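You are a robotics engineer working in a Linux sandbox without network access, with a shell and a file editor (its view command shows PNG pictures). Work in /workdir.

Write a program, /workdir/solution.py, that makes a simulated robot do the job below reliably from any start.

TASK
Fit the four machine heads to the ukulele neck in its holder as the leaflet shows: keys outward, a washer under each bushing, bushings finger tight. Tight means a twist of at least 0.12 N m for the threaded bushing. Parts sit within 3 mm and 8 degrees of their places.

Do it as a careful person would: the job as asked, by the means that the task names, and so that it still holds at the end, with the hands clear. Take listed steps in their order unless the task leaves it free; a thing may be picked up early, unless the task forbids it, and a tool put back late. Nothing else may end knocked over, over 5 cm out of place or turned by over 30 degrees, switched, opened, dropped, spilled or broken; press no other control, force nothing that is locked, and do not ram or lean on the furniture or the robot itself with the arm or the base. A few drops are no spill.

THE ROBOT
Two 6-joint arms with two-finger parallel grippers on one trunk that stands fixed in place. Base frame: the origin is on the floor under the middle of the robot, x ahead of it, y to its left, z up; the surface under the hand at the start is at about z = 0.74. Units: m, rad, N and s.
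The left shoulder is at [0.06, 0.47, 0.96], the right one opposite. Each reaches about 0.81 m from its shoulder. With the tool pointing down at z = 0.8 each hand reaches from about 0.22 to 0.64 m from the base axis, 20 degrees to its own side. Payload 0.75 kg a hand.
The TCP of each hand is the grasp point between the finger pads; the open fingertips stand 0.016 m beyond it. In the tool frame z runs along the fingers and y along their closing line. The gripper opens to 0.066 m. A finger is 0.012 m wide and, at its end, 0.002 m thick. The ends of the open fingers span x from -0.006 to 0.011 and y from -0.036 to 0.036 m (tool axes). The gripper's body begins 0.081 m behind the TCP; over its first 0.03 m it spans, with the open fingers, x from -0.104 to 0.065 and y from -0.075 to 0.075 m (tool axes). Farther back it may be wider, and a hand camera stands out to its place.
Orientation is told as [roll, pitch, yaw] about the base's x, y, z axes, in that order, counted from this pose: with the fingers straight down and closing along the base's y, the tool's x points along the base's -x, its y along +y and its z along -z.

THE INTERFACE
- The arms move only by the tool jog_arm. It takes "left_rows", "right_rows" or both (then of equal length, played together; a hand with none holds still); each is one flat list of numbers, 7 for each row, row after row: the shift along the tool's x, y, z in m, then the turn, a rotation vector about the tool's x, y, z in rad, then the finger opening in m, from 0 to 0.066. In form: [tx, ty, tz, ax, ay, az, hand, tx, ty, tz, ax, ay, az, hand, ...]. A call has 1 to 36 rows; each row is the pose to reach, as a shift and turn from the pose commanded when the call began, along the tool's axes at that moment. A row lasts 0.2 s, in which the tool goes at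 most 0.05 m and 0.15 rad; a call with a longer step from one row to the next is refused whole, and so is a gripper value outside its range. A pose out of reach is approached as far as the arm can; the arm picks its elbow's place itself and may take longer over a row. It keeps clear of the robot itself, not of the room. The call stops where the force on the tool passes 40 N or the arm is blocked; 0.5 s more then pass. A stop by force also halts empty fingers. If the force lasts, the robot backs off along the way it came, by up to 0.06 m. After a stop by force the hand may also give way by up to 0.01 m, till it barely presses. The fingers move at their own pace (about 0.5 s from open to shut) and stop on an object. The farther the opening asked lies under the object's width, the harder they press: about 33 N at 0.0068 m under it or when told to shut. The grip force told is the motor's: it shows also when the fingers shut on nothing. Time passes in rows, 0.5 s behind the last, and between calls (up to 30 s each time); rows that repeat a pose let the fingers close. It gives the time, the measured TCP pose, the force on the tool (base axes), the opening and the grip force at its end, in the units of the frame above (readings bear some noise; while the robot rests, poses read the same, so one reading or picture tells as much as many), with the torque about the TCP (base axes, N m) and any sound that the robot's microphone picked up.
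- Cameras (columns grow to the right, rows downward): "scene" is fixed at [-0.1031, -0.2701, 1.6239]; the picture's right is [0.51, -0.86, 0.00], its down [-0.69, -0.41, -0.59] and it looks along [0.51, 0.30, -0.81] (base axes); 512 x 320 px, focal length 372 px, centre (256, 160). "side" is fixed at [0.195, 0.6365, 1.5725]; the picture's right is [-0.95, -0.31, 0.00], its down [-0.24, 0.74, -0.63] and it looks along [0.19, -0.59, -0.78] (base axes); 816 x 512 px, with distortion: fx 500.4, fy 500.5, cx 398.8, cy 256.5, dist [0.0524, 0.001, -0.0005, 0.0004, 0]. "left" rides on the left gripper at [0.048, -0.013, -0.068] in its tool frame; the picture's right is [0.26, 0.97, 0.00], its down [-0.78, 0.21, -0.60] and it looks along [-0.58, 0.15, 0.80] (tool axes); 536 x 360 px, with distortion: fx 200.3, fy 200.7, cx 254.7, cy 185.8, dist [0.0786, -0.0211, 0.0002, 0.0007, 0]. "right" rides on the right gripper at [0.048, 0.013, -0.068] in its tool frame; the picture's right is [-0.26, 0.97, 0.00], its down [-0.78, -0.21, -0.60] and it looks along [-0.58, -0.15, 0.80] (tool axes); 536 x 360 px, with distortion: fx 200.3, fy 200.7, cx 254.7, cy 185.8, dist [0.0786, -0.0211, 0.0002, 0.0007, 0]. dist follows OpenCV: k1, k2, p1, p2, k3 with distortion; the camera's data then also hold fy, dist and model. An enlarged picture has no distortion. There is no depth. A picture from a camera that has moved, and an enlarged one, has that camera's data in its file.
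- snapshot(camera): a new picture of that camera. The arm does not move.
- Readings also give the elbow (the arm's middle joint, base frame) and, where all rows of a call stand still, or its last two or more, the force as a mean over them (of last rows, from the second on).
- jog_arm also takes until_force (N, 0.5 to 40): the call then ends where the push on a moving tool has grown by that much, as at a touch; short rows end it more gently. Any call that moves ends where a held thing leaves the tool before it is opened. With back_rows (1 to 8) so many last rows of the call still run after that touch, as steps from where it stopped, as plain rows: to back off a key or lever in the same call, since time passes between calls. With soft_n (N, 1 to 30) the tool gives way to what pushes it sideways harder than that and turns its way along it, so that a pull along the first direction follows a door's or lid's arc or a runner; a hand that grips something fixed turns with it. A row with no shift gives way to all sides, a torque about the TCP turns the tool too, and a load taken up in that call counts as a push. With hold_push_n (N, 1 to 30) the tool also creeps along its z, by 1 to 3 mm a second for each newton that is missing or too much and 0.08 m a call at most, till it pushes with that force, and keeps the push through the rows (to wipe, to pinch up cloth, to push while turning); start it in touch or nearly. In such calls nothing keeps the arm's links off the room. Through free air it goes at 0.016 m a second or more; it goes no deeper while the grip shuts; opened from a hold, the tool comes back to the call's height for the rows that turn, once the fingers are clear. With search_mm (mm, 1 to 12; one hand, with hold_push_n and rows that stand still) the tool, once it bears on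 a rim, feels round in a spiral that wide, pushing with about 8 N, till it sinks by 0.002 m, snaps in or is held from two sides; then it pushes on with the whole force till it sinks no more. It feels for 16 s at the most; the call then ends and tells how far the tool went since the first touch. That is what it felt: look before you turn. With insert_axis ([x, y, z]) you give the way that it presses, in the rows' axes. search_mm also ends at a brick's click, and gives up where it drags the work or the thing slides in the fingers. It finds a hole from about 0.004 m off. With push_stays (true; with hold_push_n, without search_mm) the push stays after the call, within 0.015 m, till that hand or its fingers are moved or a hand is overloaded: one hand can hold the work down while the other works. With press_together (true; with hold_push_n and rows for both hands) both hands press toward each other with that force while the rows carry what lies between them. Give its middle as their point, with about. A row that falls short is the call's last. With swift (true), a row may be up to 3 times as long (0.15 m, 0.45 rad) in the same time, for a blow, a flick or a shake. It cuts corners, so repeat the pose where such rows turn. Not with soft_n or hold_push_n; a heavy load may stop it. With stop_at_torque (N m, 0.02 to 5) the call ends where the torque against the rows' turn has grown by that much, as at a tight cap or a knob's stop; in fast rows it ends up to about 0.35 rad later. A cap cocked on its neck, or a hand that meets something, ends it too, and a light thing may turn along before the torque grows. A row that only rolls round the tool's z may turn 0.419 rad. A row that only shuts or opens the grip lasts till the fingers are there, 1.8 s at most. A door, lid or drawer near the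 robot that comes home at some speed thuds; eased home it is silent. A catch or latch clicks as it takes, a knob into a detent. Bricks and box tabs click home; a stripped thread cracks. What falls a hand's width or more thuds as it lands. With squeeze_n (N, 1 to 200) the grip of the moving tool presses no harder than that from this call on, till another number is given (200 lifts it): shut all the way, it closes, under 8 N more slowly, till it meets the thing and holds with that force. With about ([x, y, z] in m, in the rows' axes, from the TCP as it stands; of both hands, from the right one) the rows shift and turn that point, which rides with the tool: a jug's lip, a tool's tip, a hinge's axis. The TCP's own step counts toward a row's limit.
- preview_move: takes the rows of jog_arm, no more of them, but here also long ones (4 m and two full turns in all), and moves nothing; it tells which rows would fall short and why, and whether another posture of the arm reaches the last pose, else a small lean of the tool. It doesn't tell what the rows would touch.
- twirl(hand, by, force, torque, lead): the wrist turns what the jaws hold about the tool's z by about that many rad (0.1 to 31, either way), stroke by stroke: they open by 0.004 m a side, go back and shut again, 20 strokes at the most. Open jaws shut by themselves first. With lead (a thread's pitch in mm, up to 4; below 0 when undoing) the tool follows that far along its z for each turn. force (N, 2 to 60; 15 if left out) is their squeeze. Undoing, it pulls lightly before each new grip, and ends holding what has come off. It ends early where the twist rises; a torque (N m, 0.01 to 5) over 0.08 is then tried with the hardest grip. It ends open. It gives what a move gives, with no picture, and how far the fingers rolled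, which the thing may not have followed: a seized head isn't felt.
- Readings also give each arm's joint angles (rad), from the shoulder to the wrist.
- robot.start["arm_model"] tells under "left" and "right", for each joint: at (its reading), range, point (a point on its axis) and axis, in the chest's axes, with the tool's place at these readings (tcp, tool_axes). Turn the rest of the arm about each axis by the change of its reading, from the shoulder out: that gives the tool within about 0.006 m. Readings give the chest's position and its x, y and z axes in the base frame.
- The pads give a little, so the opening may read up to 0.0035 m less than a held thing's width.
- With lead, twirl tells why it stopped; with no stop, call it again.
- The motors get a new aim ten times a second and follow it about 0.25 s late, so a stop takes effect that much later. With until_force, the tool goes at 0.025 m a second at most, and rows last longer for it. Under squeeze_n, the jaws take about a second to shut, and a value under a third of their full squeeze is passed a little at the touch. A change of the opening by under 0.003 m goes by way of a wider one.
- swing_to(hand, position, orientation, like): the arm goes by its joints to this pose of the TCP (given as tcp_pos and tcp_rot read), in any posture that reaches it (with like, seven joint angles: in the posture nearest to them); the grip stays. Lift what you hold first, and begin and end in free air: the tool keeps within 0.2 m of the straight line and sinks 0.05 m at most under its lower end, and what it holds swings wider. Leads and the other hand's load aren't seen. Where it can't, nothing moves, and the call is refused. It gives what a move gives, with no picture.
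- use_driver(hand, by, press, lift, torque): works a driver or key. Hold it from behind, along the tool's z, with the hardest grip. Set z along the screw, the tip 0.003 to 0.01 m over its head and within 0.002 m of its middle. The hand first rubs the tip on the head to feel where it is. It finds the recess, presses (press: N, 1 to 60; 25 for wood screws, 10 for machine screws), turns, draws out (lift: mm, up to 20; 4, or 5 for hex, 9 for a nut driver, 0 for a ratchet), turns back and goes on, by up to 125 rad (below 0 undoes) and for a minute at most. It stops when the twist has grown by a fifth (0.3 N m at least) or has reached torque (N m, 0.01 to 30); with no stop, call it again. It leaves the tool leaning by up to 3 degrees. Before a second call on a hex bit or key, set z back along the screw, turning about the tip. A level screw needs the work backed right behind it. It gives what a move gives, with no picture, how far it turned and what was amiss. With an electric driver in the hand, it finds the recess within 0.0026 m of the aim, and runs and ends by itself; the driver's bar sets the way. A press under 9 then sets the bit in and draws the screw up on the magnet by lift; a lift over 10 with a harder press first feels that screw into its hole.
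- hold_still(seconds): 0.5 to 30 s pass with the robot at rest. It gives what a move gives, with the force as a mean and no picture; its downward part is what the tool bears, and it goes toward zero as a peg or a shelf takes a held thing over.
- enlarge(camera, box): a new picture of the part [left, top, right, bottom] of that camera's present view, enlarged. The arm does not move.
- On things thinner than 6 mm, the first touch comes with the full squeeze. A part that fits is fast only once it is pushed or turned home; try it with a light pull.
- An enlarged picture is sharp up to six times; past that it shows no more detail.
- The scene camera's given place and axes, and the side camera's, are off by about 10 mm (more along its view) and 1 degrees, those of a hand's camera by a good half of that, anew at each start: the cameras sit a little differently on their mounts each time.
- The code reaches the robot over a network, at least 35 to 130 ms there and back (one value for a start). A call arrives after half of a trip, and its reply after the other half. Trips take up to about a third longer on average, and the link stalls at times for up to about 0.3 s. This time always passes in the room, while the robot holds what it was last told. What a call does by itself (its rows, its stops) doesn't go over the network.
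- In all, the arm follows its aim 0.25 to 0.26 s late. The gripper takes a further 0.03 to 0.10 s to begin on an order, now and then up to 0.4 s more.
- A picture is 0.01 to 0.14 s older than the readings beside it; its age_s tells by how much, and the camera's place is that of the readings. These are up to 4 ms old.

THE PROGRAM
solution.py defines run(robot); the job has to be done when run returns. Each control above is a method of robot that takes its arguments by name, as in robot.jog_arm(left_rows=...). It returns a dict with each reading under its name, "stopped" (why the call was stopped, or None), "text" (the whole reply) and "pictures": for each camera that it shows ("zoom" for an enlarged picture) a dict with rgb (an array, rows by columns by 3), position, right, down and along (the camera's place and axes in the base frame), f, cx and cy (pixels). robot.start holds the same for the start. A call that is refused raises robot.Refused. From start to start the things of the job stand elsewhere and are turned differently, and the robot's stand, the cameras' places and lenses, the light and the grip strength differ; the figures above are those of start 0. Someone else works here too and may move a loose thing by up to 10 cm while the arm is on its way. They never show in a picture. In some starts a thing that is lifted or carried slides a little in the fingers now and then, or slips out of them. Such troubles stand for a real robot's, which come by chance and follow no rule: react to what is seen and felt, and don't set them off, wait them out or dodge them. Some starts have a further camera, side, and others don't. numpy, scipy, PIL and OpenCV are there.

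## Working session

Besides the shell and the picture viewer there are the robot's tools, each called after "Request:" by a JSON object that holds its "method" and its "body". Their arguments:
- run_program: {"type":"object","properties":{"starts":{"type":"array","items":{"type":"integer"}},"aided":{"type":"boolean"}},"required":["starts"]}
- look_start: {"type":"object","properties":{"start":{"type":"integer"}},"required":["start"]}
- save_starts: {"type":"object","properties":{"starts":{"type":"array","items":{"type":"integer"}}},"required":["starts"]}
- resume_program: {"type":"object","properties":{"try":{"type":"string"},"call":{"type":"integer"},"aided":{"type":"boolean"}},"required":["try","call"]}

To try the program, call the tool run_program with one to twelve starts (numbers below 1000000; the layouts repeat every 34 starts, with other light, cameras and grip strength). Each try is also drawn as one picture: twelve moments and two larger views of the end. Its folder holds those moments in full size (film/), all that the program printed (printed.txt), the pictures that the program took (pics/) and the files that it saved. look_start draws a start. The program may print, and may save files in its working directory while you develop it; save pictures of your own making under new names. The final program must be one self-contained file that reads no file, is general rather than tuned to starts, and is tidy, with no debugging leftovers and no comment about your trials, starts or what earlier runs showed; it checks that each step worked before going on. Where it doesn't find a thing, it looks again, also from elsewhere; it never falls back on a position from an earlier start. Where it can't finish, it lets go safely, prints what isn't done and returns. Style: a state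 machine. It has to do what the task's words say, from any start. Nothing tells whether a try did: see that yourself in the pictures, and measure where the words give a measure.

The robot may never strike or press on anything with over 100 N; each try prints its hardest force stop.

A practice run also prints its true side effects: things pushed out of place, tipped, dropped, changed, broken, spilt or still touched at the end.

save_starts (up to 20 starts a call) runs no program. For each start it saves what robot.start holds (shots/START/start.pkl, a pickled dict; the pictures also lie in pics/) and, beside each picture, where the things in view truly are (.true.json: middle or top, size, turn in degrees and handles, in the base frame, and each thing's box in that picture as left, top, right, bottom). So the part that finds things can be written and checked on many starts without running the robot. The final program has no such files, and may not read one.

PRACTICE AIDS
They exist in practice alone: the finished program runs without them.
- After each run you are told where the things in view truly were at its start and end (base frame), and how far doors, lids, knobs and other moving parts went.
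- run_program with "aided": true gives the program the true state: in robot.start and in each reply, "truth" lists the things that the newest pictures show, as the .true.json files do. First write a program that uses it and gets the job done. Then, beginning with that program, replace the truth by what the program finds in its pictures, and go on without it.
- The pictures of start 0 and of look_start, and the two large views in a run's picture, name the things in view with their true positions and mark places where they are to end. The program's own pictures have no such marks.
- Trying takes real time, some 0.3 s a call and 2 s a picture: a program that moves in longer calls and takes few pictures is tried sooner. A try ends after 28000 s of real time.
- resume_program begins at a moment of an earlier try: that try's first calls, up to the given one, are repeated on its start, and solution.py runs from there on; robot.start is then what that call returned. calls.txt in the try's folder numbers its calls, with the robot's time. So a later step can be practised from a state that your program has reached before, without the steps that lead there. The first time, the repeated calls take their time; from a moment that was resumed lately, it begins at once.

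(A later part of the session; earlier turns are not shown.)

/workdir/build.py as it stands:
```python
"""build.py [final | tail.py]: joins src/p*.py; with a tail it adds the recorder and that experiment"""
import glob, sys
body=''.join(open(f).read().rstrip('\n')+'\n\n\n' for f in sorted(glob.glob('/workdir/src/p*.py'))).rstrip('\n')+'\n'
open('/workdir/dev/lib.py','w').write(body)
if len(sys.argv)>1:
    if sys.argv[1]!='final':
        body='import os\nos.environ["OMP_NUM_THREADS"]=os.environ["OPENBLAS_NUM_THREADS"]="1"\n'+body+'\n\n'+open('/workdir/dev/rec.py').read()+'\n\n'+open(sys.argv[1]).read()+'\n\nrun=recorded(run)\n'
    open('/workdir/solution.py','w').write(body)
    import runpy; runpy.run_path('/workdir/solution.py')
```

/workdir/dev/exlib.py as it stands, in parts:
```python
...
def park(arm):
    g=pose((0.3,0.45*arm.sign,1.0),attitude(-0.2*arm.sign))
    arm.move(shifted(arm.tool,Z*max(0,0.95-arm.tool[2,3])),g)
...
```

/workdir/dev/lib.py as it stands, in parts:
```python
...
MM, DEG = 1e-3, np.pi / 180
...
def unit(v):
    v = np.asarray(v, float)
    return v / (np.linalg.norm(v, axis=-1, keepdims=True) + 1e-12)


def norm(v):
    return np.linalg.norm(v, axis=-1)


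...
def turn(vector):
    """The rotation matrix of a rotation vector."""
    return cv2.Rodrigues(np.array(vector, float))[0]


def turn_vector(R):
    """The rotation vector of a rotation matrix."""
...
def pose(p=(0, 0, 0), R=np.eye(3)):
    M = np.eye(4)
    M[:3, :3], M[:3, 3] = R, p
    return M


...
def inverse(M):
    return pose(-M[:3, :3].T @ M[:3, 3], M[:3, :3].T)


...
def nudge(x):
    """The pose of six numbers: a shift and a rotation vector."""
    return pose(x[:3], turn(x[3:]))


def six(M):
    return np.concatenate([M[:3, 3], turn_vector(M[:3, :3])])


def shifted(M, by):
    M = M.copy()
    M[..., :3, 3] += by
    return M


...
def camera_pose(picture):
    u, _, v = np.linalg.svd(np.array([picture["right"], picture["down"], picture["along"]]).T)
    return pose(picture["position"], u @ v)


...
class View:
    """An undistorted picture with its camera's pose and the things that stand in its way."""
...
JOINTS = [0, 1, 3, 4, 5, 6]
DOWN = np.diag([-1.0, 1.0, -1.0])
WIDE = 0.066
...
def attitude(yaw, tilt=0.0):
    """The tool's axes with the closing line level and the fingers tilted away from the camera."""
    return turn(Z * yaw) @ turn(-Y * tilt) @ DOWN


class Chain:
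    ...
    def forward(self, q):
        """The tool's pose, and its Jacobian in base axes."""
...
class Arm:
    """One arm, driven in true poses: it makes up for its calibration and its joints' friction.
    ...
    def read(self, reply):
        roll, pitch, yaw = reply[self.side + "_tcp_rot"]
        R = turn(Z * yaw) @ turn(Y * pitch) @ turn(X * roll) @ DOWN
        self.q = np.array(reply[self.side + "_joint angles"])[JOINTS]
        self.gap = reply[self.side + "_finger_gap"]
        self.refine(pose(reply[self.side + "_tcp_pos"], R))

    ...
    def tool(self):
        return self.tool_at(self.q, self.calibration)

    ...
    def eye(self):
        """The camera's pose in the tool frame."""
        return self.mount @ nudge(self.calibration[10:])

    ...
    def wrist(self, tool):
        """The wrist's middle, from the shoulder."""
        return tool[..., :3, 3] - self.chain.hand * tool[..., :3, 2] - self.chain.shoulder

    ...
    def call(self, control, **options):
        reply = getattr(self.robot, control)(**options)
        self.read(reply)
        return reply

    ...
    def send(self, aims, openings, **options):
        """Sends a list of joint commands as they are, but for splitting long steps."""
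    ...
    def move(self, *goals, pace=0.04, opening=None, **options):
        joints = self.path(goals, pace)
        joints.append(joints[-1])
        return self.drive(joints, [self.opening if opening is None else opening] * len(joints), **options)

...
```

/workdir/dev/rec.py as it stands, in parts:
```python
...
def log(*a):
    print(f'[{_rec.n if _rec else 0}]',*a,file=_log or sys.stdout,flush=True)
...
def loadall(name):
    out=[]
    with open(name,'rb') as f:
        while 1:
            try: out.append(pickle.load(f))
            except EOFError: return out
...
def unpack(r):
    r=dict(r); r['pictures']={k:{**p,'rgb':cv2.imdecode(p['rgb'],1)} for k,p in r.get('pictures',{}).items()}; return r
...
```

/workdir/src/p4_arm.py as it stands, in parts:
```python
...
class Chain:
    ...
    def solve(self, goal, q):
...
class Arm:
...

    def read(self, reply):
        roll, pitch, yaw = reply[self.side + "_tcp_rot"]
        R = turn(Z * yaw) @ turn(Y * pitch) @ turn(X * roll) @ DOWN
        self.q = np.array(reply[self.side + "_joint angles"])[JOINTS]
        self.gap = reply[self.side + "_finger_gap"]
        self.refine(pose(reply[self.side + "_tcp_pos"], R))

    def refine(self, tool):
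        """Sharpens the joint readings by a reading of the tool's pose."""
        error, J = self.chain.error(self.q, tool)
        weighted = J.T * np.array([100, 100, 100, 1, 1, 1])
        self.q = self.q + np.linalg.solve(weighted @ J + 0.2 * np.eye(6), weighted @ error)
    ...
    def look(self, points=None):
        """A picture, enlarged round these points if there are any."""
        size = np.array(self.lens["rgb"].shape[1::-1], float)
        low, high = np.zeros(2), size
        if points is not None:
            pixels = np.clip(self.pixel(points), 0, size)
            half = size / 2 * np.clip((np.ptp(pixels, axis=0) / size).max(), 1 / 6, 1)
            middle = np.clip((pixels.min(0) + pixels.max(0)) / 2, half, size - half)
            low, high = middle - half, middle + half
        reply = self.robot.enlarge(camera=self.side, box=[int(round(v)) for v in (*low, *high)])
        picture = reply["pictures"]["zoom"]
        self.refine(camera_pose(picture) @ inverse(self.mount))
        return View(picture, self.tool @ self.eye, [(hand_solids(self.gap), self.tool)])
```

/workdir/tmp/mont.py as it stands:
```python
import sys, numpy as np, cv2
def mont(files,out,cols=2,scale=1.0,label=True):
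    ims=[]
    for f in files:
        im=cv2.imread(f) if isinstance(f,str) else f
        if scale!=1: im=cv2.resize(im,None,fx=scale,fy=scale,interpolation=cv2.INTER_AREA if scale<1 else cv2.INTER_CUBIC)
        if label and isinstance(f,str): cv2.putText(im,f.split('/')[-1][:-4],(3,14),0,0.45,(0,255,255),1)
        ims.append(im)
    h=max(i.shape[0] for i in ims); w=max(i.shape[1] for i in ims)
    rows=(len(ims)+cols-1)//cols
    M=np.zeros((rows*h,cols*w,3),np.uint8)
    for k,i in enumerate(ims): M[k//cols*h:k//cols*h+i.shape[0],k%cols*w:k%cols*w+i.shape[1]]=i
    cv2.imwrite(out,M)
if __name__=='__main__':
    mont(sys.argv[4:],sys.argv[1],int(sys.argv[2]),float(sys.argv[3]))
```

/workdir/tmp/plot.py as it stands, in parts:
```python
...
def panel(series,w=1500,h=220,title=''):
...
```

View /workdir/tmp/a.png

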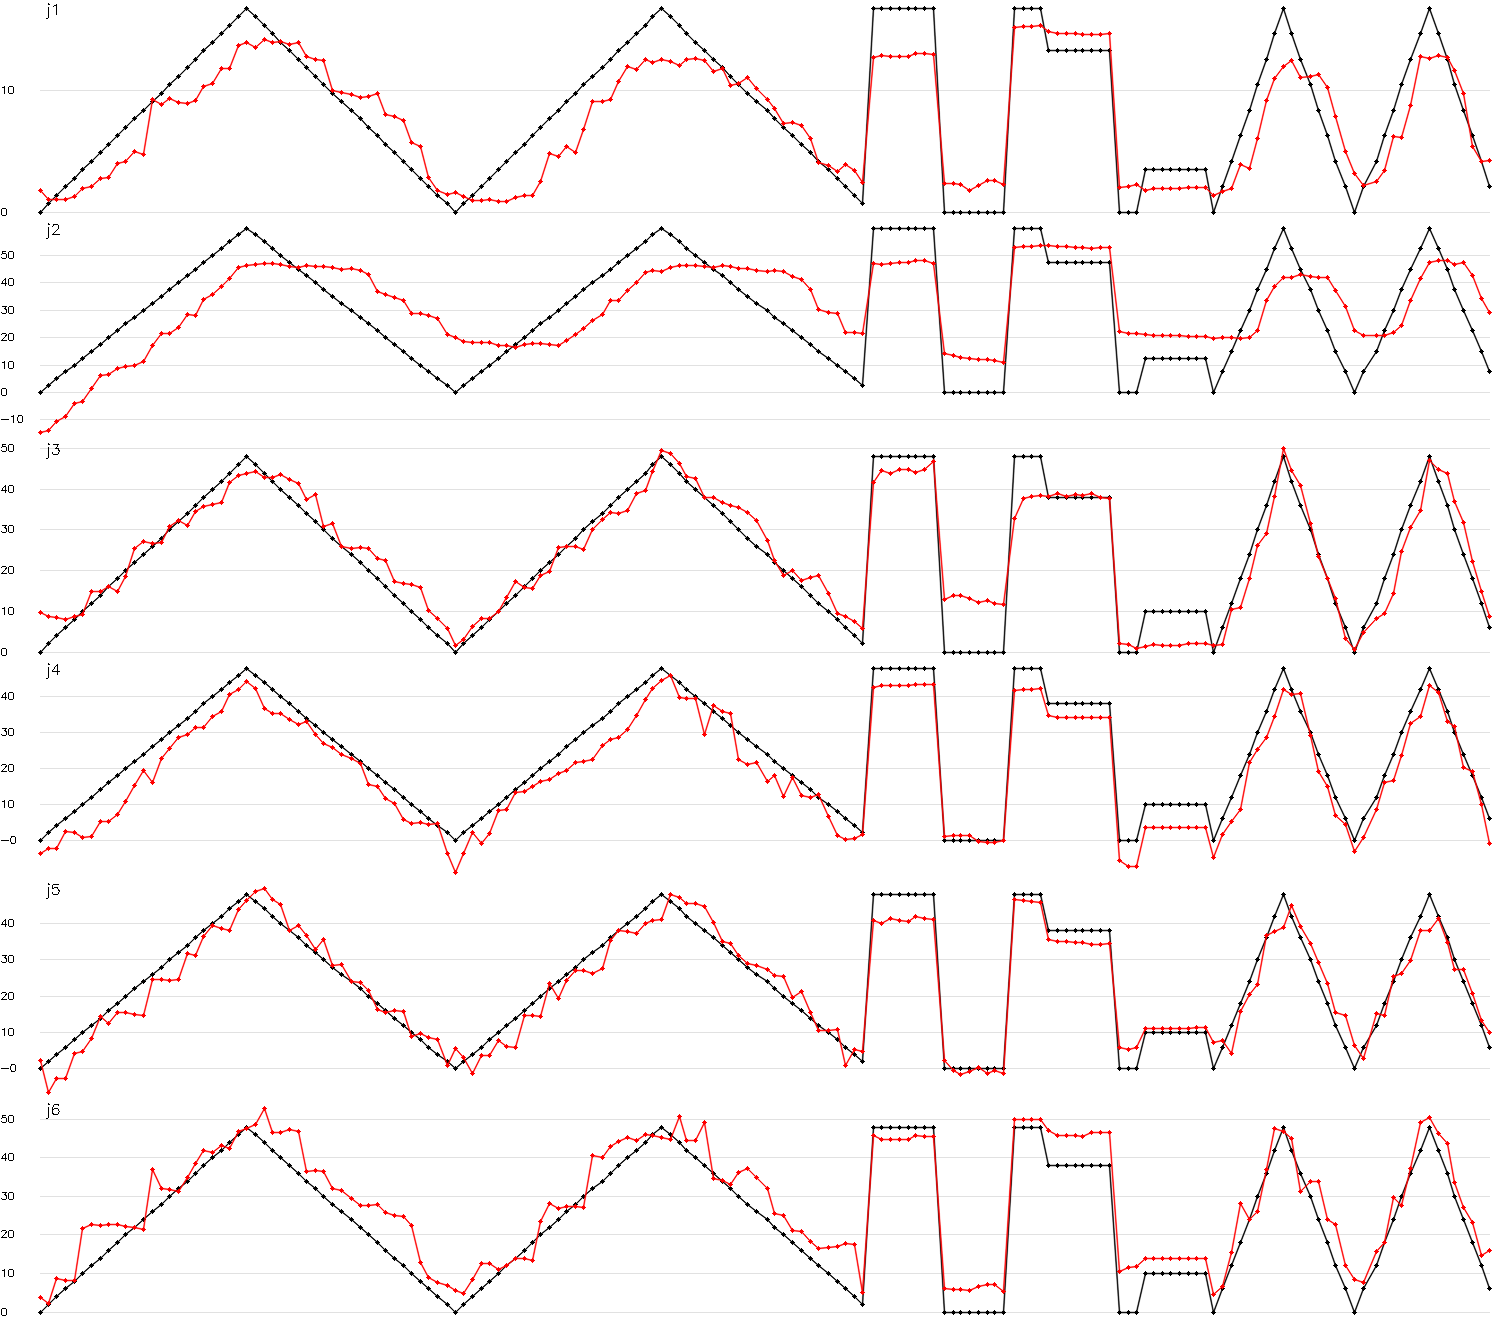

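```bash
cd /workdir && cat > tmp/t2.py <<'E'
exec(open('dev/dv.py').read()); from plot import panel
L=loadall('runs/014_start0/rec.pkl'); 
class R: start=unpack(L[0][2])
def P(r,s):
    roll,pitch,yaw=r[s+'_tcp_rot']; return pose(r[s+'_tcp_pos'],turn(Z*yaw)@turn(Y*pitch)@turn(X*roll)@DOWN)
for s in('left','right'):
    a=Arm(R,s); print(s,'mount',a.mount[:3,3]*1000,'start',(inverse(P(R.start,s))@camera_pose(R.start['pictures'][s]))[:3,3]*1000)
print(L[2][2].keys(),L[3][2].keys(),{k:v for k,v in L[3][2]['pictures']['zoom'].items() if k!='rgb'},L[3][2]['text'])
k=0
for n in range(1,len(L)):
    name,kw,r=L[n]
    if name=='enlarge':
        s=kw['camera']; k+=1
        if k%3==0: print(n,s,np.round((inverse(P(last,s))@camera_pose(r['pictures']['zoom']))[:3,3]*1000,2),'gap',last[s+'_finger_gap'],last[s+'_tcp_rot'])
    else: last=r
D=loadall('runs/015_start1/D.pkl')[0]; t=np.array([d[0] for d in D]); C=np.array([d[1] for d in D]); Q=np.array([d[2] for d in D])
L=loadall('runs/015_start1/rec.pkl'); R.start=unpack(L[0][2]); a=Arm(R,'left'); q0=np.array(L[3][2]['left_joint angles'])[JOINTS]; J=a.chain.forward(q0)[1]
E=(Q-C)*1e3; dE=np.diff(E[:96],axis=0); print(np.round(np.corrcoef(dE.T),2)); print(dE.std(0))
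dX=dE@J.T; print('cart sd',dX.std(0)); print(np.round(np.corrcoef(dX.T),2))
E
python3 tmp/t2.py
```

```text
left mount [ 48.1  -13.2  -67.65] start [ 48.09 -13.24 -67.66]
right mount [ 46.07  12.46 -67.91] start [ 46.04  12.46 -67.93]
dict_keys(['stopped', 'text', 'time', 'left_tcp_pos', 'left_tcp_rot', 'left_force', 'left_torque', 'left_finger_gap', 'left_grasp_force', 'left_joint angles', 'left_elbow', 'right_tcp_pos', 'right_tcp_rot', 'right_force', 'right_torque', 'right_finger_gap', 'right_grasp_force', 'right_joint angles', 'right_elbow', "left joints allow a turn about the tool's z of", 'chest position', 'chest axes', 'truth', 'pictures']) dict_keys(['stopped', 'text', '1.04 times; it has an f, cx and cy of its own', 'truth', 'pictures']) {'position': array([0.3 , 0.05, 1.04]), 'right': array([-0.06,  1.  , -0.02]), 'down': array([0.75, 0.06, 0.66]), 'along': array([ 0.66,  0.03, -0.75]), 'f': 208.5, 'cx': 259.3, 'cy': 184.1, 'age_s': 0.049} 1.04 times; it has an f, cx and cy of its own
7 left [ 47.13 -12.   -67.9 ] gap 0.0659 [0.016, 0.255, 2.999]
13 left [ 48.28 -12.72 -68.03] gap 0.0659 [-0.011, -0.714, 0.215]
20 right [ 46.39  12.79 -67.01] gap 0.0659 [-0.011, -0.745, -0.113]
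26 right [ 47.8   11.04 -67.47] gap 0.0659 [-0.047, -0.717, 1.633]
37 left [ 47.93 -12.77 -68.01] gap 0.0086 [-0.012, -0.166, 0.011]
46 left [ 46.99 -13.24 -67.33] gap 0.0086 [-0.019, -0.188, -1.195]
58 right [ 48.3   13.75 -67.79] gap 0.0086 [0.024, -0.152, -1.939]
67 right [ 46.75  11.27 -67.64] gap 0.0086 [-0.026, -0.21, 1.066]
79 right [ 46.46  11.41 -67.54] gap 0.0086 [-0.009, -0.374, 0.611]
88 right [ 47.01  11.46 -67.48] gap 0.0086 [-0.026, -0.333, 1.096]
99 right [ 46.58  11.46 -67.44] gap 0.0086 [-0.03, -0.541, 0.722]
111 right [ 46.86  10.85 -67.27] gap 0.0086 [-0.03, -0.548, 0.937]
[[ 1.    0.3  -0.05 -0.32  0.32  0.52]
 [ 0.3   1.   -0.13 -0.08  0.5   0.07]
 [-0.05 -0.13  1.    0.26 -0.33 -0.03]
 [-0.32 -0.08  0.26  1.   -0.21 -0.61]
 [ 0.32  0.5  -0.33 -0.21  1.    0.21]
 [ 0.52  0.07 -0.03 -0.61  0.21  1.  ]]
[0.87 2.24 2.16 3.   3.56 3.97]
cart sd [0.78 0.62 1.58 3.86 3.73 2.75]
[[ 1.   -0.4   0.74 -0.6  -0.9  -0.08]
 [-0.4   1.   -0.63  0.8   0.56  0.13]
 [ 0.74 -0.63  1.   -0.78 -0.82 -0.03]
 [-0.6   0.8  -0.78  1.    0.66 -0.03]
 [-0.9   0.56 -0.82  0.66  1.    0.19]
 [-0.08  0.13 -0.03 -0.03  0.19  1.  ]]
```

```bash
cd /workdir && cat > tmp/t2.py <<'E'
exec(open('dev/dv.py').read())
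def P(r,s):
    roll,pitch,yaw=r[s+'_tcp_rot']; return pose(r[s+'_tcp_pos'],turn(Z*yaw)@turn(Y*pitch)@turn(X*roll)@DOWN)
for run in ('014_start0','014_start12'):
  L=loadall('runs/%s/rec.pkl'%run); last=L[0][2]
  D={'left':[],'right':[]}
  for n in range(0,len(L)):
    name,kw,r=L[n]
    if name=='enlarge': D[kw['camera']].append((P(last,kw['camera']),camera_pose(r['pictures']['zoom']),n,last))
    else:
        last=r
        for s in D:
            if s in r['pictures']: D[s].append((P(r,s),camera_pose(r['pictures'][s]),n,r))
  for s,d in D.items():
    A=np.vstack([np.c_[T[:3,:3],np.eye(3)] for T,C,_,_ in d]); b=np.concatenate([C[:3,3]-T[:3,3] for T,C,_,_ in d])*1000
    x=np.linalg.lstsq(A,b,rcond=None)[0]; print(run,s,len(d),x,'res',(b-A@x).reshape(-1,3).std(0),'res w/o',(b-A[:,:3]@np.linalg.lstsq(A[:,:3],b,rcond=None)[0]).reshape(-1,3).std(0))
    R0=(inverse(d[0][0])@d[0][1])[:3,:3]; print('  rot sd',np.std([turn_vector((inverse(T)@C)[:3,:3]@R0.T) for T,C,_,_ in d],0)*1000)
    if s=='right' and run=='014_start0':
        for (T,C,n,r),e in zip(d,(b-A@x).reshape(-1,3)): print(n,e,T[:3,3]*1000,r['time'])
E
python3 tmp/t2.py
```

```text
014_start0 left 14 [ 47.52 -12.56 -67.73  -0.54  -0.4   -0.15] res [0.11 0.19 0.24] res w/o [0.22 0.33 0.23]
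  rot sd [1.15 0.66 0.58]
014_start0 right 25 [ 47.57  12.52 -67.63   1.49  -0.07   0.16] res [0.15 0.2  0.2 ] res w/o [0.65 0.42 0.25]
  rot sd [0.88 0.8  0.5 ]
0 [0.04 0.02 0.12] [ 361.5 -302.4 1001.1] 0.0
18 [ 0.16  0.14 -0.15] [391.5 -11.  872.2] 41.6
20 [-0.17  0.19  0.18] [308.   65.  906.5] 45.0
22 [ 0.01 -0.03  0.24] [310.5 -39.1 903.8] 48.4
24 [-0.01  0.42 -0.22] [444.  -86.2 925.8] 52.5
26 [-0.    0.06 -0.38] [ 444.1 -150.5  855.7] 55.7
28 [ 0.14 -0.23  0.15] [430.1  12.7 906.6] 61.3
54 [ 0.08 -0.25 -0.37] [ 468.7 -184.2  818.2] 118.6
58 [-0.07  0.33 -0.09] [ 469.5 -183.8  803.9] 123.6
61 [-0.17  0.01 -0.03] [431.5  -2.4 813.8] 133.0
63 [-0.08 -0.04 -0.18] [431.1  -1.2 813.4] 135.8
67 [-0.01  0.17  0.05] [431.   -0.5 807.4] 144.6
70 [ 0.07 -0.27 -0.01] [431.2  -1.2 838.5] 149.2
74 [-0.05 -0.29  0.02] [ 453.3 -100.8  822.2] 155.7
79 [ 0.02 -0.23  0.17] [ 450.4 -100.4  807. ] 163.5
82 [-0.16 -0.09 -0.11] [476.9  -2.1 816.9] 169.1
84 [ 0.09 -0.05  0.35] [476.8  -1.3 813.2] 171.8
88 [-0.29  0.09 -0.1 ] [478.9  -0.  809. ] 180.7
91 [-0.08  0.32  0.29] [478.1  -1.3 840. ] 185.3
95 [-0.33 -0.03  0.31] [534.8 -93.2 823.6] 191.9
99 [-0.09 -0.11  0.21] [533.8 -96.3 806. ] 196.9
102 [ 0.21 -0.06  0.04] [477.1  49.8 820.6] 202.8
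104 [ 0.23  0.05 -0.32] [474.   51.2 813.6] 205.5
111 [ 0.32 -0.3  -0.06] [474.9  51.7 808.4] 222.4
114 [ 0.15  0.18 -0.12] [475.1  51.6 842.5] 227.0
014_start12 left 20 [ 47.44 -12.6  -68.04  -0.3   -0.63  -0.44] res [0.15 0.15 0.15] res w/o [0.34 0.23 0.16]
  rot sd [0.95 1.   0.58]
014_start12 right 13 [ 47.56  12.33 -68.02   1.33   1.07  -0.17] res [0.15 0.16 0.17] res w/o [0.32 0.48 0.34]
  rot sd [0.74 0.49 0.38]
```

```bash
cd /workdir && python3 - <<'E'
s=open('src/p4_arm.py').read()
s=s.replace('''        picture = reply["pictures"]["zoom"]
        self.refine(camera_pose(picture) @ inverse(self.mount))
        return View(picture,''','''        return View(reply["pictures"]["zoom"],''')
s=s.replace('''        self.refine(pose(reply[self.side + "_tcp_pos"], R))

    def refine(self, tool):
        """Sharpens the joint readings by a reading of the tool's pose."""
        error, J = self.chain.error(self.q, tool)
''','''        error, J = self.chain.error(self.q, pose(reply[self.side + "_tcp_pos"], R))
''').replace('''    def read(self, reply):
''','''    def read(self, reply):
        """Takes in the joint readings, sharpened by the finer reading of the tool's place."""
''')
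open('src/p4_arm.py','w').write(s)
E
cat > tmp/t2.py <<'E'
exec(open('dev/dv.py').read()); from plot import panel
L=loadall('runs/012_start1/rec.pkl')
class R: start=unpack(L[0][2])
a=Arm(R,'left'); Q=[];C=[]
for n in range(2,107):
    name,kw,r=L[n]; a.read(r); Q.append(a.q.copy())
    if n==2: c=a.q.copy(); M=a.chain.forward(c)[0]
    else: M=M@nudge(np.array(kw['left_rows'][-7:-1])); c=a.chain.solve(M,c)
    C.append(c)
Q=(np.array(Q)-Q[0])*1e3; C=(np.array(C)-C[0])*1e3; t=np.arange(len(Q))
cv2.imwrite('tmp/a.png',np.vstack([panel([(t,C[:,j]),(t,Q[:,j])],h=170,title='j%d'%(j+1)) for j in range(6)]))
E
python3 tmp/t2.py
```

```text
(no output)
```

View /workdir/tmp/a.png

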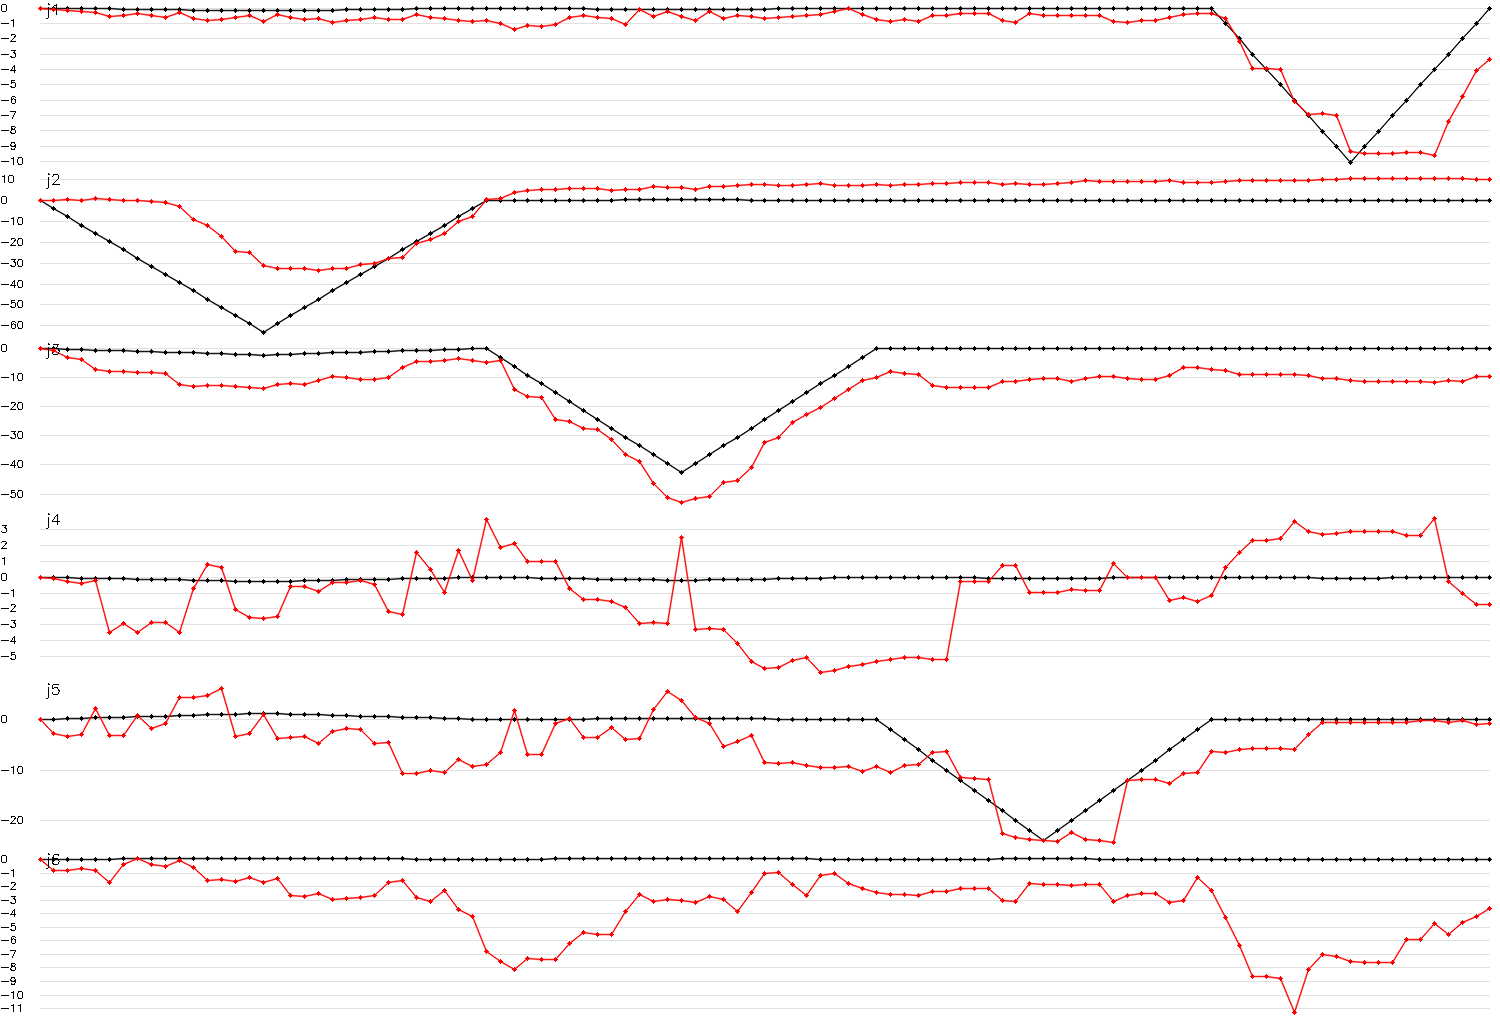

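```bash
cd /workdir && cat > tmp/t2.py <<'E'
exec(open('dev/dv.py').read()); from plot import panel
def rpy(M):
    R=M[:3,:3]@DOWN.T; return np.array([np.arctan2(R[2,1],R[2,2]),-np.arcsin(R[2,0]),np.arctan2(R[1,0],R[0,0])])
def P(r,s):
    roll,pitch,yaw=r[s+'_tcp_rot']; return pose(r[s+'_tcp_pos'],turn(Z*yaw)@turn(Y*pitch)@turn(X*roll)@DOWN)
L=loadall('runs/012_start1/rec.pkl'); M=P(L[0][2],'left'); C=[];Q=[]
for n in range(1,107):
    name,kw,r=L[n]
    if 'left_rows' in kw: M=M@nudge(np.array(kw['left_rows'][-7:-1]))
    if n>=2: C.append(np.r_[M[:3,3],rpy(M)]); Q.append(np.r_[r['left_tcp_pos'],r['left_tcp_rot']])
C=np.array(C)*1e3; Q=np.array(Q)*1e3; t=np.arange(len(Q))
cv2.imwrite('tmp/a.png',np.vstack([panel([(t,C[:,j]),(t,Q[:,j])],h=170,title='x y z roll pitch yaw'.split()[j]) for j in range(6)]))
print(open('runs/012_start1/calls.txt').read()[:1500])
E
python3 tmp/t2.py
```

```text
1 2.5 s jog_arm
2 4.9 s jog_arm
3 5.7 s jog_arm
4 6.5 s jog_arm
5 7.2 s jog_arm
6 8.0 s jog_arm
7 8.8 s jog_arm
8 9.6 s jog_arm
9 10.4 s jog_arm
10 11.2 s jog_arm
11 11.9 s jog_arm
12 12.7 s jog_arm
13 13.5 s jog_arm
14 14.3 s jog_arm
15 15.1 s jog_arm
16 15.8 s jog_arm
17 16.6 s jog_arm
18 17.4 s jog_arm
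19 18.2 s jog_arm
20 19.0 s jog_arm
21 19.7 s jog_arm
22 20.6 s jog_arm
23 21.4 s jog_arm
24 22.1 s jog_arm
25 22.9 s jog_arm
26 23.7 s jog_arm
27 24.5 s jog_arm
28 25.2 s jog_arm
29 26.0 s jog_arm
30 26.8 s jog_arm
31 27.6 s jog_arm
32 28.4 s jog_arm
33 29.2 s jog_arm
34 30.0 s jog_arm
35 30.9 s jog_arm
36 31.7 s jog_arm
37 32.5 s jog_arm
38 33.2 s jog_arm
39 34.0 s jog_arm
40 34.8 s jog_arm
41 35.6 s jog_arm
42 36.3 s jog_arm
43 37.1 s jog_arm
44 37.9 s jog_arm
45 38.7 s jog_arm
46 39.4 s jog_arm
47 40.2 s jog_arm
48 41.0 s jog_arm
49 41.8 s jog_arm
50 42.6 s jog_arm
51 43.4 s jog_arm
52 44.1 s jog_arm
53 44.9 s jog_arm
54 45.7 s jog_arm
55 46.5 s jog_arm
56 47.2 s jog_arm
57 48.0 s jog_arm
58 49.0 s jog_arm
59 49.8 s jog_arm
60 50.6 s jog_arm
61 51.4 s jog_arm
62 52.2 s jog_arm
63 53.0 s jog_arm
64 53.7 s jog_arm
65 54.5 s jog_arm
66 55.3 s jog_arm
67 56.1 s jog_arm
68 56.8 s jog_arm
69 57.6 s jog_arm
70 58.4 s jog_arm
71 59.2 s jog_arm
72 60.0 s jog_arm
73 60.7 s jog_arm
74 61.5 s jog_arm
75 62.3 s jog_arm
76 63.1 s jog_arm
77 63.9 s jog_arm
78 64.6 s jog_arm
79 65.4 s jog_arm
80 66.2 s jog_arm
81 67.0 s jog_arm
82 67.7 s jog_arm
83 68.5 s jog_arm
84 69.3 s jog_arm
85 70
```

View /workdir/tmp/a.png

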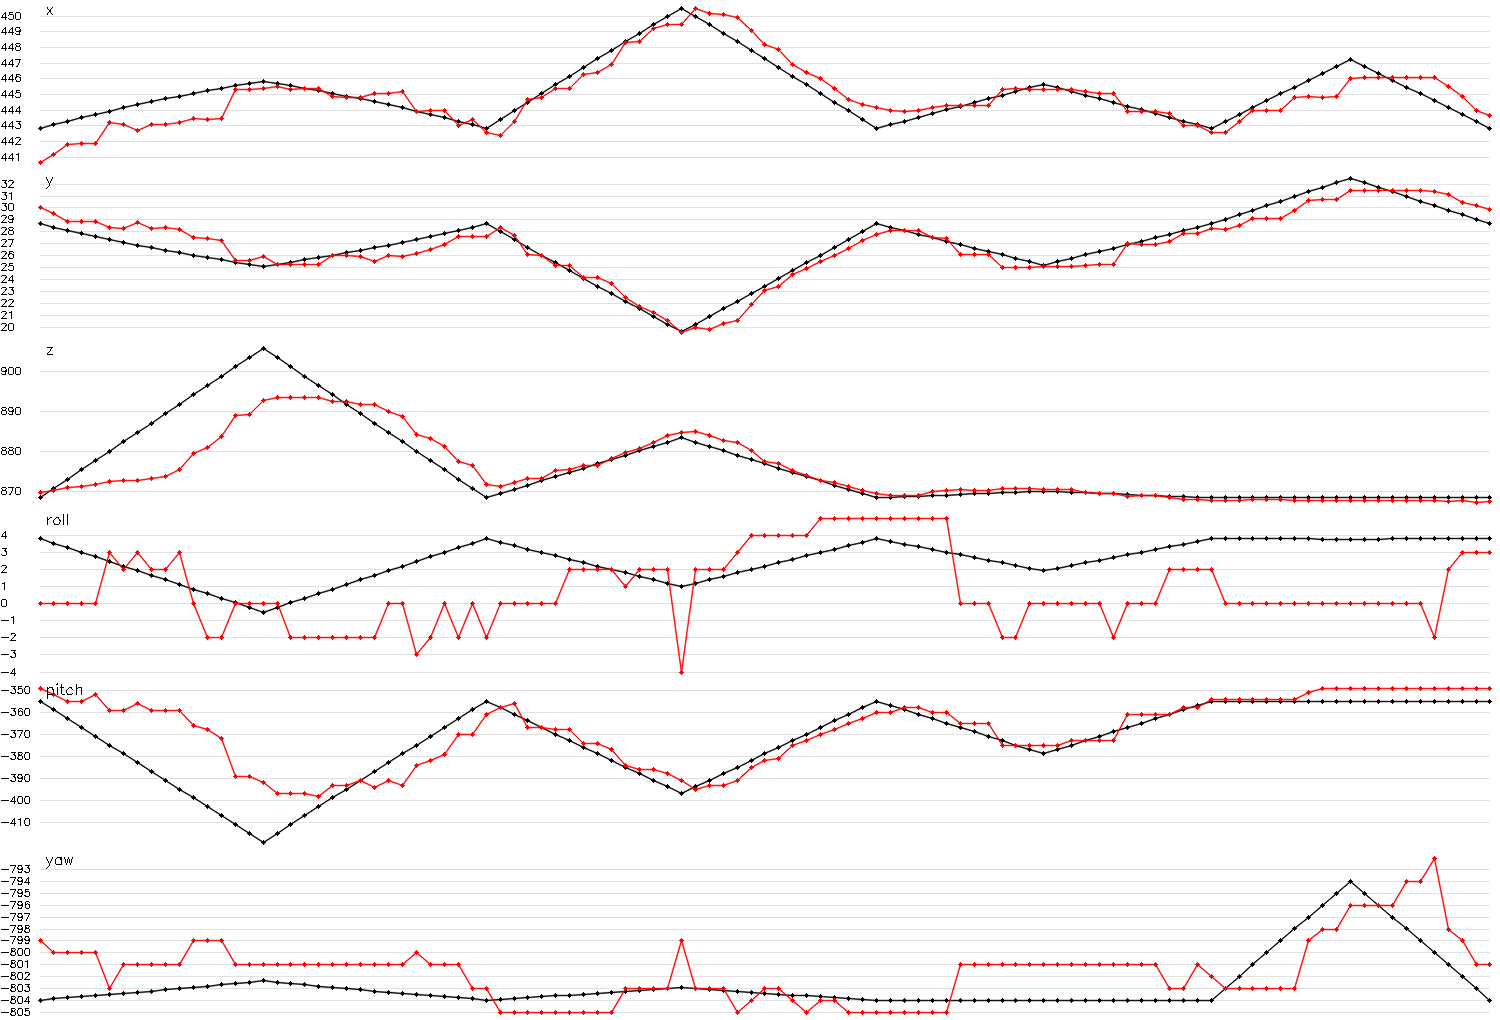

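```bash
cd /workdir && cat > dev/e6.py <<'E'
exec(open('/workdir/dev/exlib.py').read())
def run(robot):
    L=Arm(robot,'left'); R=Arm(robot,'right'); park(L); np.set_printoptions(precision=1,formatter={'float':lambda x:'%.1f'%x}); A=R
    rng=np.random.default_rng(int(abs(robot.start['left_tcp_pos'][0])*1e5)); k=int(rng.integers(3))
    x0=robot.start['right_tcp_pos'][0]
    for G in (pose((0.48,0.04,0.87),attitude(0.9,30*DEG)),pose((0.43,-0.01,0.87),attitude(1.5,12*DEG))):
      for name,rise,side,rows,uf in (('uf25',25,0,1,35),('uf45',45,0,1,35),('uf45side',45,6,1,35),('rows45',45,0,9,None),('fast45',45,0,2,None),('slow45',45,0,22,None)):
        G=shifted(G,rng.normal(size=3)*0.004); A.move(shifted(G,Z*0.05)); C=G.copy(); out=[]; tang=np.cross(Z,unit(A.wrist(G)*[1,1,0])); rad=np.cross(tang,Z)
        def go(beyond=0):
            top=Z*rise*MM+tang*side*MM
            W=[top,top]+([Z*rise*MM*0.5] if side else [])+[top*(1-(i+1)/rows)-Z*beyond*(i+1)/rows for i in range(rows)]; W.append(W[-1])
            rowsl=[]; O=inverse(A.chain.forward(A.command)[0])
            for w in W: rowsl+=[*map(float,six(O@shifted(C,w))),WIDE]
            if norm(np.array(rowsl[:3]))>0.048: rowsl=[v/2 for v in rowsl[:6]]+[WIDE]+rowsl
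            A.call('jog_arm',right_rows=rowsl,**({'until_force':uf} if uf else {})); A.command=A.chain.solve(shifted(C,W[-1]),A.command)
            return A.tool[:3,3]-G[:3,3]+Z*beyond
        t0=_rec.last['time']
        for it in range(7):
            m=go(); out.append(np.array([m@rad,m@tang,m[2]])*1e3); C=shifted(C,-m*(1 if it<1 else 0.6))
        m=go(0.004); log(name,*out,'real',np.array([m@rad,m@tang,m[2]])*1e3,'%.1f s'%((_rec.last['time']-t0)/8))
E
python3 build.py dev/e6.py
```

```text
(no output)
```

Request:
{"method": "run_program", "body": {"starts": [1,0]}}

```text
start 1: the program ran to its end; ended at 371 s after 109 calls; force stops 0; side effects: none; picture: runs/016_start1/film.png
truly, at the start (base frame, m): machine head middle [0.478, -0.062, 0.765], turned 20.0 degrees; machine head middle [0.637, -0.077, 0.765], turned -26.0 degrees; machine head middle [0.546, -0.188, 0.765], turned -96.0 degrees; machine head middle [0.238, -0.067, 0.765], turned 171.0 degrees; bass ukulele neck middle [0.333, 0.239, 0.754], turned -97.0 degrees; washer middle [0.319, -0.057, 0.759], turned -87.0 degrees; washer middle [0.322, -0.102, 0.759], turned -87.0 degrees; washer middle [0.324, -0.147, 0.759], turned -87.0 degrees; washer middle [0.327, -0.192, 0.759], turned -87.0 degrees; threaded bushing middle [0.455, -0.126, 0.747], turned -85.0 degrees; threaded bushing middle [0.417, -0.255, 0.747], turned -141.0 degrees; threaded bushing middle [0.323, -0.242, 0.747], turned -106.0 degrees; threaded bushing middle [0.577, -0.106, 0.747], turned -51.0 degrees; washer board middle [0.348, -0.123, 0.749], turned -87.0 degrees
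truly, at the end (base frame, m): machine head middle [0.478, -0.062, 0.765], turned 20.0 degrees; machine head middle [0.637, -0.077, 0.765], turned -26.0 degrees; machine head middle [0.546, -0.188, 0.765], turned -96.0 degrees; machine head middle [0.238, -0.067, 0.765], turned 171.0 degrees; bass ukulele neck middle [0.333, 0.239, 0.754], turned -97.0 degrees; washer middle [0.319, -0.057, 0.759], turned -87.0 degrees; washer middle [0.322, -0.102, 0.759], turned -87.0 degrees; washer middle [0.324, -0.147, 0.759], turned -87.0 degrees; washer middle [0.327, -0.192, 0.759], turned -87.0 degrees; threaded bushing middle [0.455, -0.126, 0.747], turned -85.0 degrees; threaded bushing middle [0.417, -0.255, 0.747], turned -141.0 degrees; threaded bushing middle [0.323, -0.242, 0.747], turned -106.0 degrees; threaded bushing middle [0.577, -0.106, 0.747], turned -51.0 degrees; washer board middle [0.348, -0.123, 0.749], turned -87.0 degrees; control knob middle [0.33, 0.55, 0.758], turned -90.0 degrees; control knob middle [0.4, 0.55, 0.758], turned -90.0 degrees

start 0: the program ran to its end; ended at 368 s after 109 calls; force stops 0; side effects: none; picture: runs/016_start0/film.png
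truly, at the start (base frame, m): machine head middle [0.552, -0.104, 0.765], turned -102.0 degrees; machine head middle [0.383, 0.256, 0.765], turned 158.0 degrees; machine head middle [0.485, -0.185, 0.765], turned -84.0 degrees; machine head middle [0.467, -0.115, 0.765], turned -118.0 degrees; bass ukulele neck middle [0.294, 0.169, 0.754], turned -89.0 degrees; washer middle [0.265, -0.133, 0.759], turned -90.0 degrees; washer middle [0.265, -0.178, 0.759], turned -90.0 degrees; washer middle [0.265, -0.223, 0.759], turned -90.0 degrees; washer middle [0.265, -0.268, 0.759], turned -90.0 degrees; threaded bushing middle [0.534, -0.233, 0.747], turned 40.0 degrees; threaded bushing middle [0.553, -0.181, 0.747], turned 40.0 degrees; threaded bushing middle [0.208, -0.115, 0.747], turned -159.0 degrees; threaded bushing middle [0.382, -0.086, 0.747], turned -115.0 degrees; washer board middle [0.29, -0.2, 0.749], turned -90.0 degrees
truly, at the end (base frame, m): machine head middle [0.552, -0.104, 0.765], turned -102.0 degrees; machine head middle [0.383, 0.256, 0.765], turned 158.0 degrees; machine head middle [0.485, -0.185, 0.765], turned -84.0 degrees; machine head middle [0.467, -0.115, 0.765], turned -118.0 degrees; bass ukulele neck middle [0.294, 0.169, 0.754], turned -89.0 degrees; washer middle [0.265, -0.133, 0.759], turned -90.0 degrees; washer middle [0.265, -0.178, 0.759], turned -90.0 degrees; washer middle [0.265, -0.223, 0.759], turned -90.0 degrees; washer middle [0.265, -0.268, 0.759], turned -90.0 degrees; threaded bushing middle [0.534, -0.233, 0.747], turned 40.0 degrees; threaded bushing middle [0.553, -0.181, 0.747], turned 40.0 degrees; threaded bushing middle [0.208, -0.115, 0.747], turned -159.0 degrees; threaded bushing middle [0.382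, -0.086, 0.747], turned -115.0 degrees; control knob middle [0.28, 0.5, 0.758], turned -90.0 degrees; control knob middle [0.35, 0.5, 0.758], turned -90.0 degrees; washer board middle [0.29, -0.2, 0.749], turned -90.0 degrees
```

```bash
cd /workdir && cat runs/016*/log.txt | cut -c1-220
```

```text
[10] uf25 [3.6 -0.3 12.1] [0.4 -0.4 -1.1] [-0.5 -0.1 -2.5] [0.4 -0.1 1.2] [-0.1 -0.5 -0.3] [-0.2 -0.6 -0.5] [0.8 -0.4 1.7] real [0.8 -0.3 1.8] 2.9 s
[19] uf45 [2.0 -1.2 14.3] [0.6 -0.5 -0.8] [1.0 -0.2 -1.0] [-0.5 0.3 -1.4] [-0.3 0.8 -1.1] [0.5 0.9 0.9] [1.0 0.7 -0.6] real [0.4 0.8 -0.5] 4.4 s
[28] uf45side [2.7 1.5 14.7] [-0.3 -0.3 -1.1] [0.2 -1.1 -0.3] [0.8 0.6 1.5] [0.3 -0.2 0.7] [0.5 0.1 -0.5] [0.4 0.9 0.2] real [-0.1 0.5 -1.1] 4.4 s
[37] rows45 [2.4 0.8 13.1] [-0.2 0.9 -0.8] [-0.4 0.6 -0.6] [0.7 0.4 1.0] [0.2 0.1 0.3] [0.3 0.0 0.5] [-0.2 -0.8 -0.0] real [-0.7 -0.7 0.7] 3.0 s
[46] fast45 [2.3 -0.9 12.0] [1.1 -0.0 1.5] [1.1 -0.1 0.6] [0.4 0.1 -0.3] [0.2 0.1 1.2] [-0.5 0.1 -0.2] [-0.7 0.2 -0.7] real [0.8 0.2 0.4] 1.6 s
[55] slow45 [3.3 1.8 13.1] [-0.8 -0.1 -2.2] [0.4 -0.5 0.4] [1.3 -0.3 1.2] [-0.7 -0.5 0.3] [-0.3 -0.6 -1.1] [0.4 -0.4 1.1] real [-0.1 -0.5 -1.1] 5.6 s
[64] uf25 [2.0 -0.2 9.9] [0.7 -0.2 -0.4] [-0.1 -0.5 -1.4] [0.1 -0.3 -0.8] [0.5 -0.4 0.4] [-2.2 -0.6 -4.9] [0.4 -0.4 2.8] real [0.8 -0.5 3.2] 2.9 s
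[73] uf45 [2.5 -0.7 10.9] [0.4 -0.7 -0.7] [0.4 -0.8 1.0] [0.8 -0.1 -0.2] [0.8 1.0 -1.4] [-2.4 1.0 -0.3] [-0.6 1.3 -0.0] real [0.4 1.0 -0.0] 4.3 s
[82] uf45side [1.9 0.8 13.9] [0.4 0.1 -0.6] [0.9 0.1 -0.3] [-1.0 0.3 -3.2] [-0.3 -0.4 2.6] [0.7 -0.4 -0.2] [-0.3 0.2 -1.8] real [-0.4 0.6 1.7] 4.4 s
[91] rows45 [2.9 0.3 11.6] [0.6 0.3 -0.9] [0.2 0.2 -1.3] [-0.2 -0.0 -1.0] [0.1 -0.1 0.8] [-0.0 -0.3 0.8] [0.1 -0.5 -0.1] real [0.1 -0.4 0.4] 3.0 s
[100] fast45 [2.0 -1.0 6.9] [-0.2 -0.0 0.6] [-0.1 0.7 0.4] [0.0 0.8 0.2] [0.1 0.7 -0.1] [0.4 0.8 0.0] [-0.6 0.7 -0.8] real [0.0 0.9 -0.8] 1.5 s
[109] slow45 [3.2 0.9 11.5] [0.9 0.7 0.5] [-0.6 0.6 -0.3] [-0.4 0.3 0.4] [0.3 0.2 -0.4] [0.1 -0.1 0.7] [-0.1 -0.2 -0.5] real [0.9 -0.2 0.4] 5.6 s
[109] end; real 157 cpu 1
[10] uf25 [2.2 0.4 12.3] [-0.7 0.4 0.1] [-0.3 0.5 -0.7] [0.4 0.3 0.6] [-2.6 0.3 -7.2] [1.0 0.3 3.1] [-0.2 0.3 0.4] real [-0.2 0.2 0.1] 2.9 s
[19] uf45 [1.1 0.4 10.6] [2.2 0.4 2.3] [-0.5 1.0 1.4] [0.1 0.3 1.7] [1.2 0.3 1.2] [0.7 -0.3 -0.8] [0.0 -0.3 0.1] real [-1.5 -0.3 0.0] 4.4 s
[28] uf45side [4.0 1.8 13.2] [0.1 -0.7 -0.1] [0.2 -0.6 0.8] [-0.8 -0.5 -1.5] [-2.1 -0.8 -0.8] [1.8 2.0 0.4] [-0.7 0.5 -1.3] real [0.6 -0.4 0.2] 4.5 s
[37] rows45 [2.3 0.2 14.3] [0.4 0.1 -1.9] [1.2 -0.0 0.4] [-0.5 -0.2 -0.1] [0.0 -0.2 -0.8] [0.5 -0.4 0.2] [0.2 -0.3 0.8] real [0.4 -0.5 -0.2] 3.0 s
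[46] fast45 [1.8 0.5 12.7] [-1.0 0.5 -1.3] [-0.4 0.4 0.5] [-0.4 0.5 -1.2] [-0.7 0.2 0.1] [0.4 -0.4 -0.9] [1.5 -0.0 1.4] real [1.1 -0.1 -0.8] 1.6 s
[55] slow45 [2.1 -0.1 10.1] [0.7 -0.6 0.0] [-0.1 -0.6 1.0] [-0.3 -0.7 -0.3] [0.4 -0.4 0.2] [-0.7 0.3 -0.4] [-0.5 0.4 -0.6] real [0.3 -0.1 1.3] 5.6 s
[64] uf25 [2.6 -1.2 11.8] [0.8 0.2 -1.0] [-0.5 0.5 -1.6] [0.2 0.6 0.3] [-1.7 0.6 -2.3] [0.7 0.7 2.5] [-1.2 0.6 -2.2] real [-0.5 -1.2 2.0] 3.0 s
[73] uf45 [2.3 0.3 14.4] [-0.1 0.7 2.1] [-0.5 0.5 -0.2] [1.3 0.6 0.6] [-1.7 0.5 -0.1] [0.3 -0.9 -0.4] [-0.0 -0.2 1.2] real [0.8 0.8 -0.2] 4.3 s
[82] uf45side [3.2 -1.0 15.4] [1.0 1.2 -0.6] [1.1 -1.6 1.2] [-0.4 0.2 -0.4] [0.1 0.2 0.4] [0.7 0.5 0.6] [1.2 0.5 1.1] real [-1.0 -0.7 0.1] 4.4 s
[91] rows45 [1.4 -1.7 12.9] [-0.3 0.4 -1.2] [0.0 0.4 0.1] [1.4 0.4 -0.3] [-1.4 0.6 -5.1] [1.3 0.4 3.0] [-0.6 0.2 -0.8] real [0.3 0.2 1.6] 3.0 s
[100] fast45 [1.2 0.5 7.3] [-0.9 -1.5 -1.6] [0.4 -1.4 0.3] [1.0 -1.2 -1.0] [-0.8 -0.4 -1.3] [0.4 0.2 1.1] [0.1 0.4 -1.1] real [-0.1 0.5 -0.3] 1.6 s
[109] slow45 [1.8 -0.6 11.8] [1.0 -0.1 1.8] [-0.4 0.6 -0.5] [1.0 -0.7 0.7] [-1.5 -0.7 -1.7] [0.9 -0.7 1.1] [-0.4 0.8 -1.0] real [-0.6 0.5 0.3] 5.6 s
[109] end; real 153 cpu 1
```

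```bash
cd /workdir && cat > dev/e6.py <<'E'
exec(open('/workdir/dev/exlib.py').read())
def rpy(M):
    R=M[:3,:3]@DOWN.T; return [float(v) for v in (np.arctan2(R[2,1],R[2,2]),-np.arcsin(R[2,0]),np.arctan2(R[1,0],R[0,0]))]
def run(robot):
    L=Arm(robot,'left'); R=Arm(robot,'right'); park(L); np.set_printoptions(precision=1,formatter={'float':lambda x:'%.1f'%x}); A=R
    rng=np.random.default_rng(int(abs(robot.start['left_tcp_pos'][0])*1e5))
    for G in (pose((0.48,0.04,0.87),attitude(0.9,30*DEG)),pose((0.43,-0.01,0.87),attitude(1.5,12*DEG))):
      for name in ('static','static2','joint','swing'):
        G=shifted(G,rng.normal(size=3)*0.004); A.move(shifted(G,Z*0.05)); A.move(G); out=[]; tang=np.cross(Z,unit(A.wrist(G)*[1,1,0])); rad=np.cross(tang,Z)
        B=np.array([rad,tang,Z]); t0=_rec.last['time']
        C=A.chain.forward(A.command)[0]; q0=A.q.copy()
        for it in range(12):
            m=A.tool[:3,3]-G[:3,3]; J=A.chain.forward(A.q)[1][:3]; m2=m-J[:,1]*m[2]/J[2,1]
            out.append(B@(m2+Z*m[2])*1e3)
            if name.startswith('static'):
                C=shifted(C,-m2*(0.7 if name=='static' else 0.35)); A.send([A.chain.solve(C,A.command)],[WIDE])
            if name=='joint':
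                d=np.zeros(6); d[[0,1,4]]=np.linalg.solve(J[:,[0,1,4]],-m2); d[1]=0; A.send([A.command+0.6*d],[WIDE])
            if name=='swing':
                A.command=q0+np.array([1,0,0,2,2,2])*it*1e-3; C=A.chain.forward(A.command)[0]
                r=A.call('swing_to',hand='right',position=[float(v) for v in C[:3,3]],orientation=rpy(C),like=_rec.last['right_joint angles']); out[-1]=(A.q-A.command)*1e3
        log(name,*out,'%.1f s'%((_rec.last['time']-t0)/12))
        out=[]
        for rep in range(3):
            p=A.tool[:3,3]; J=A.chain.forward(A.q)[1][:3]; A.send([A.command+np.eye(6)[1]*0.012]*2,[WIDE]*2); m=A.tool[:3,3]-p; out.append(B@(m-J[:,1]*m[2]/J[2,1]+Z*m[2])*1e3)
        log('   j2',*out)
E
python3 build.py dev/e6.py
```

```text
(no output)
```

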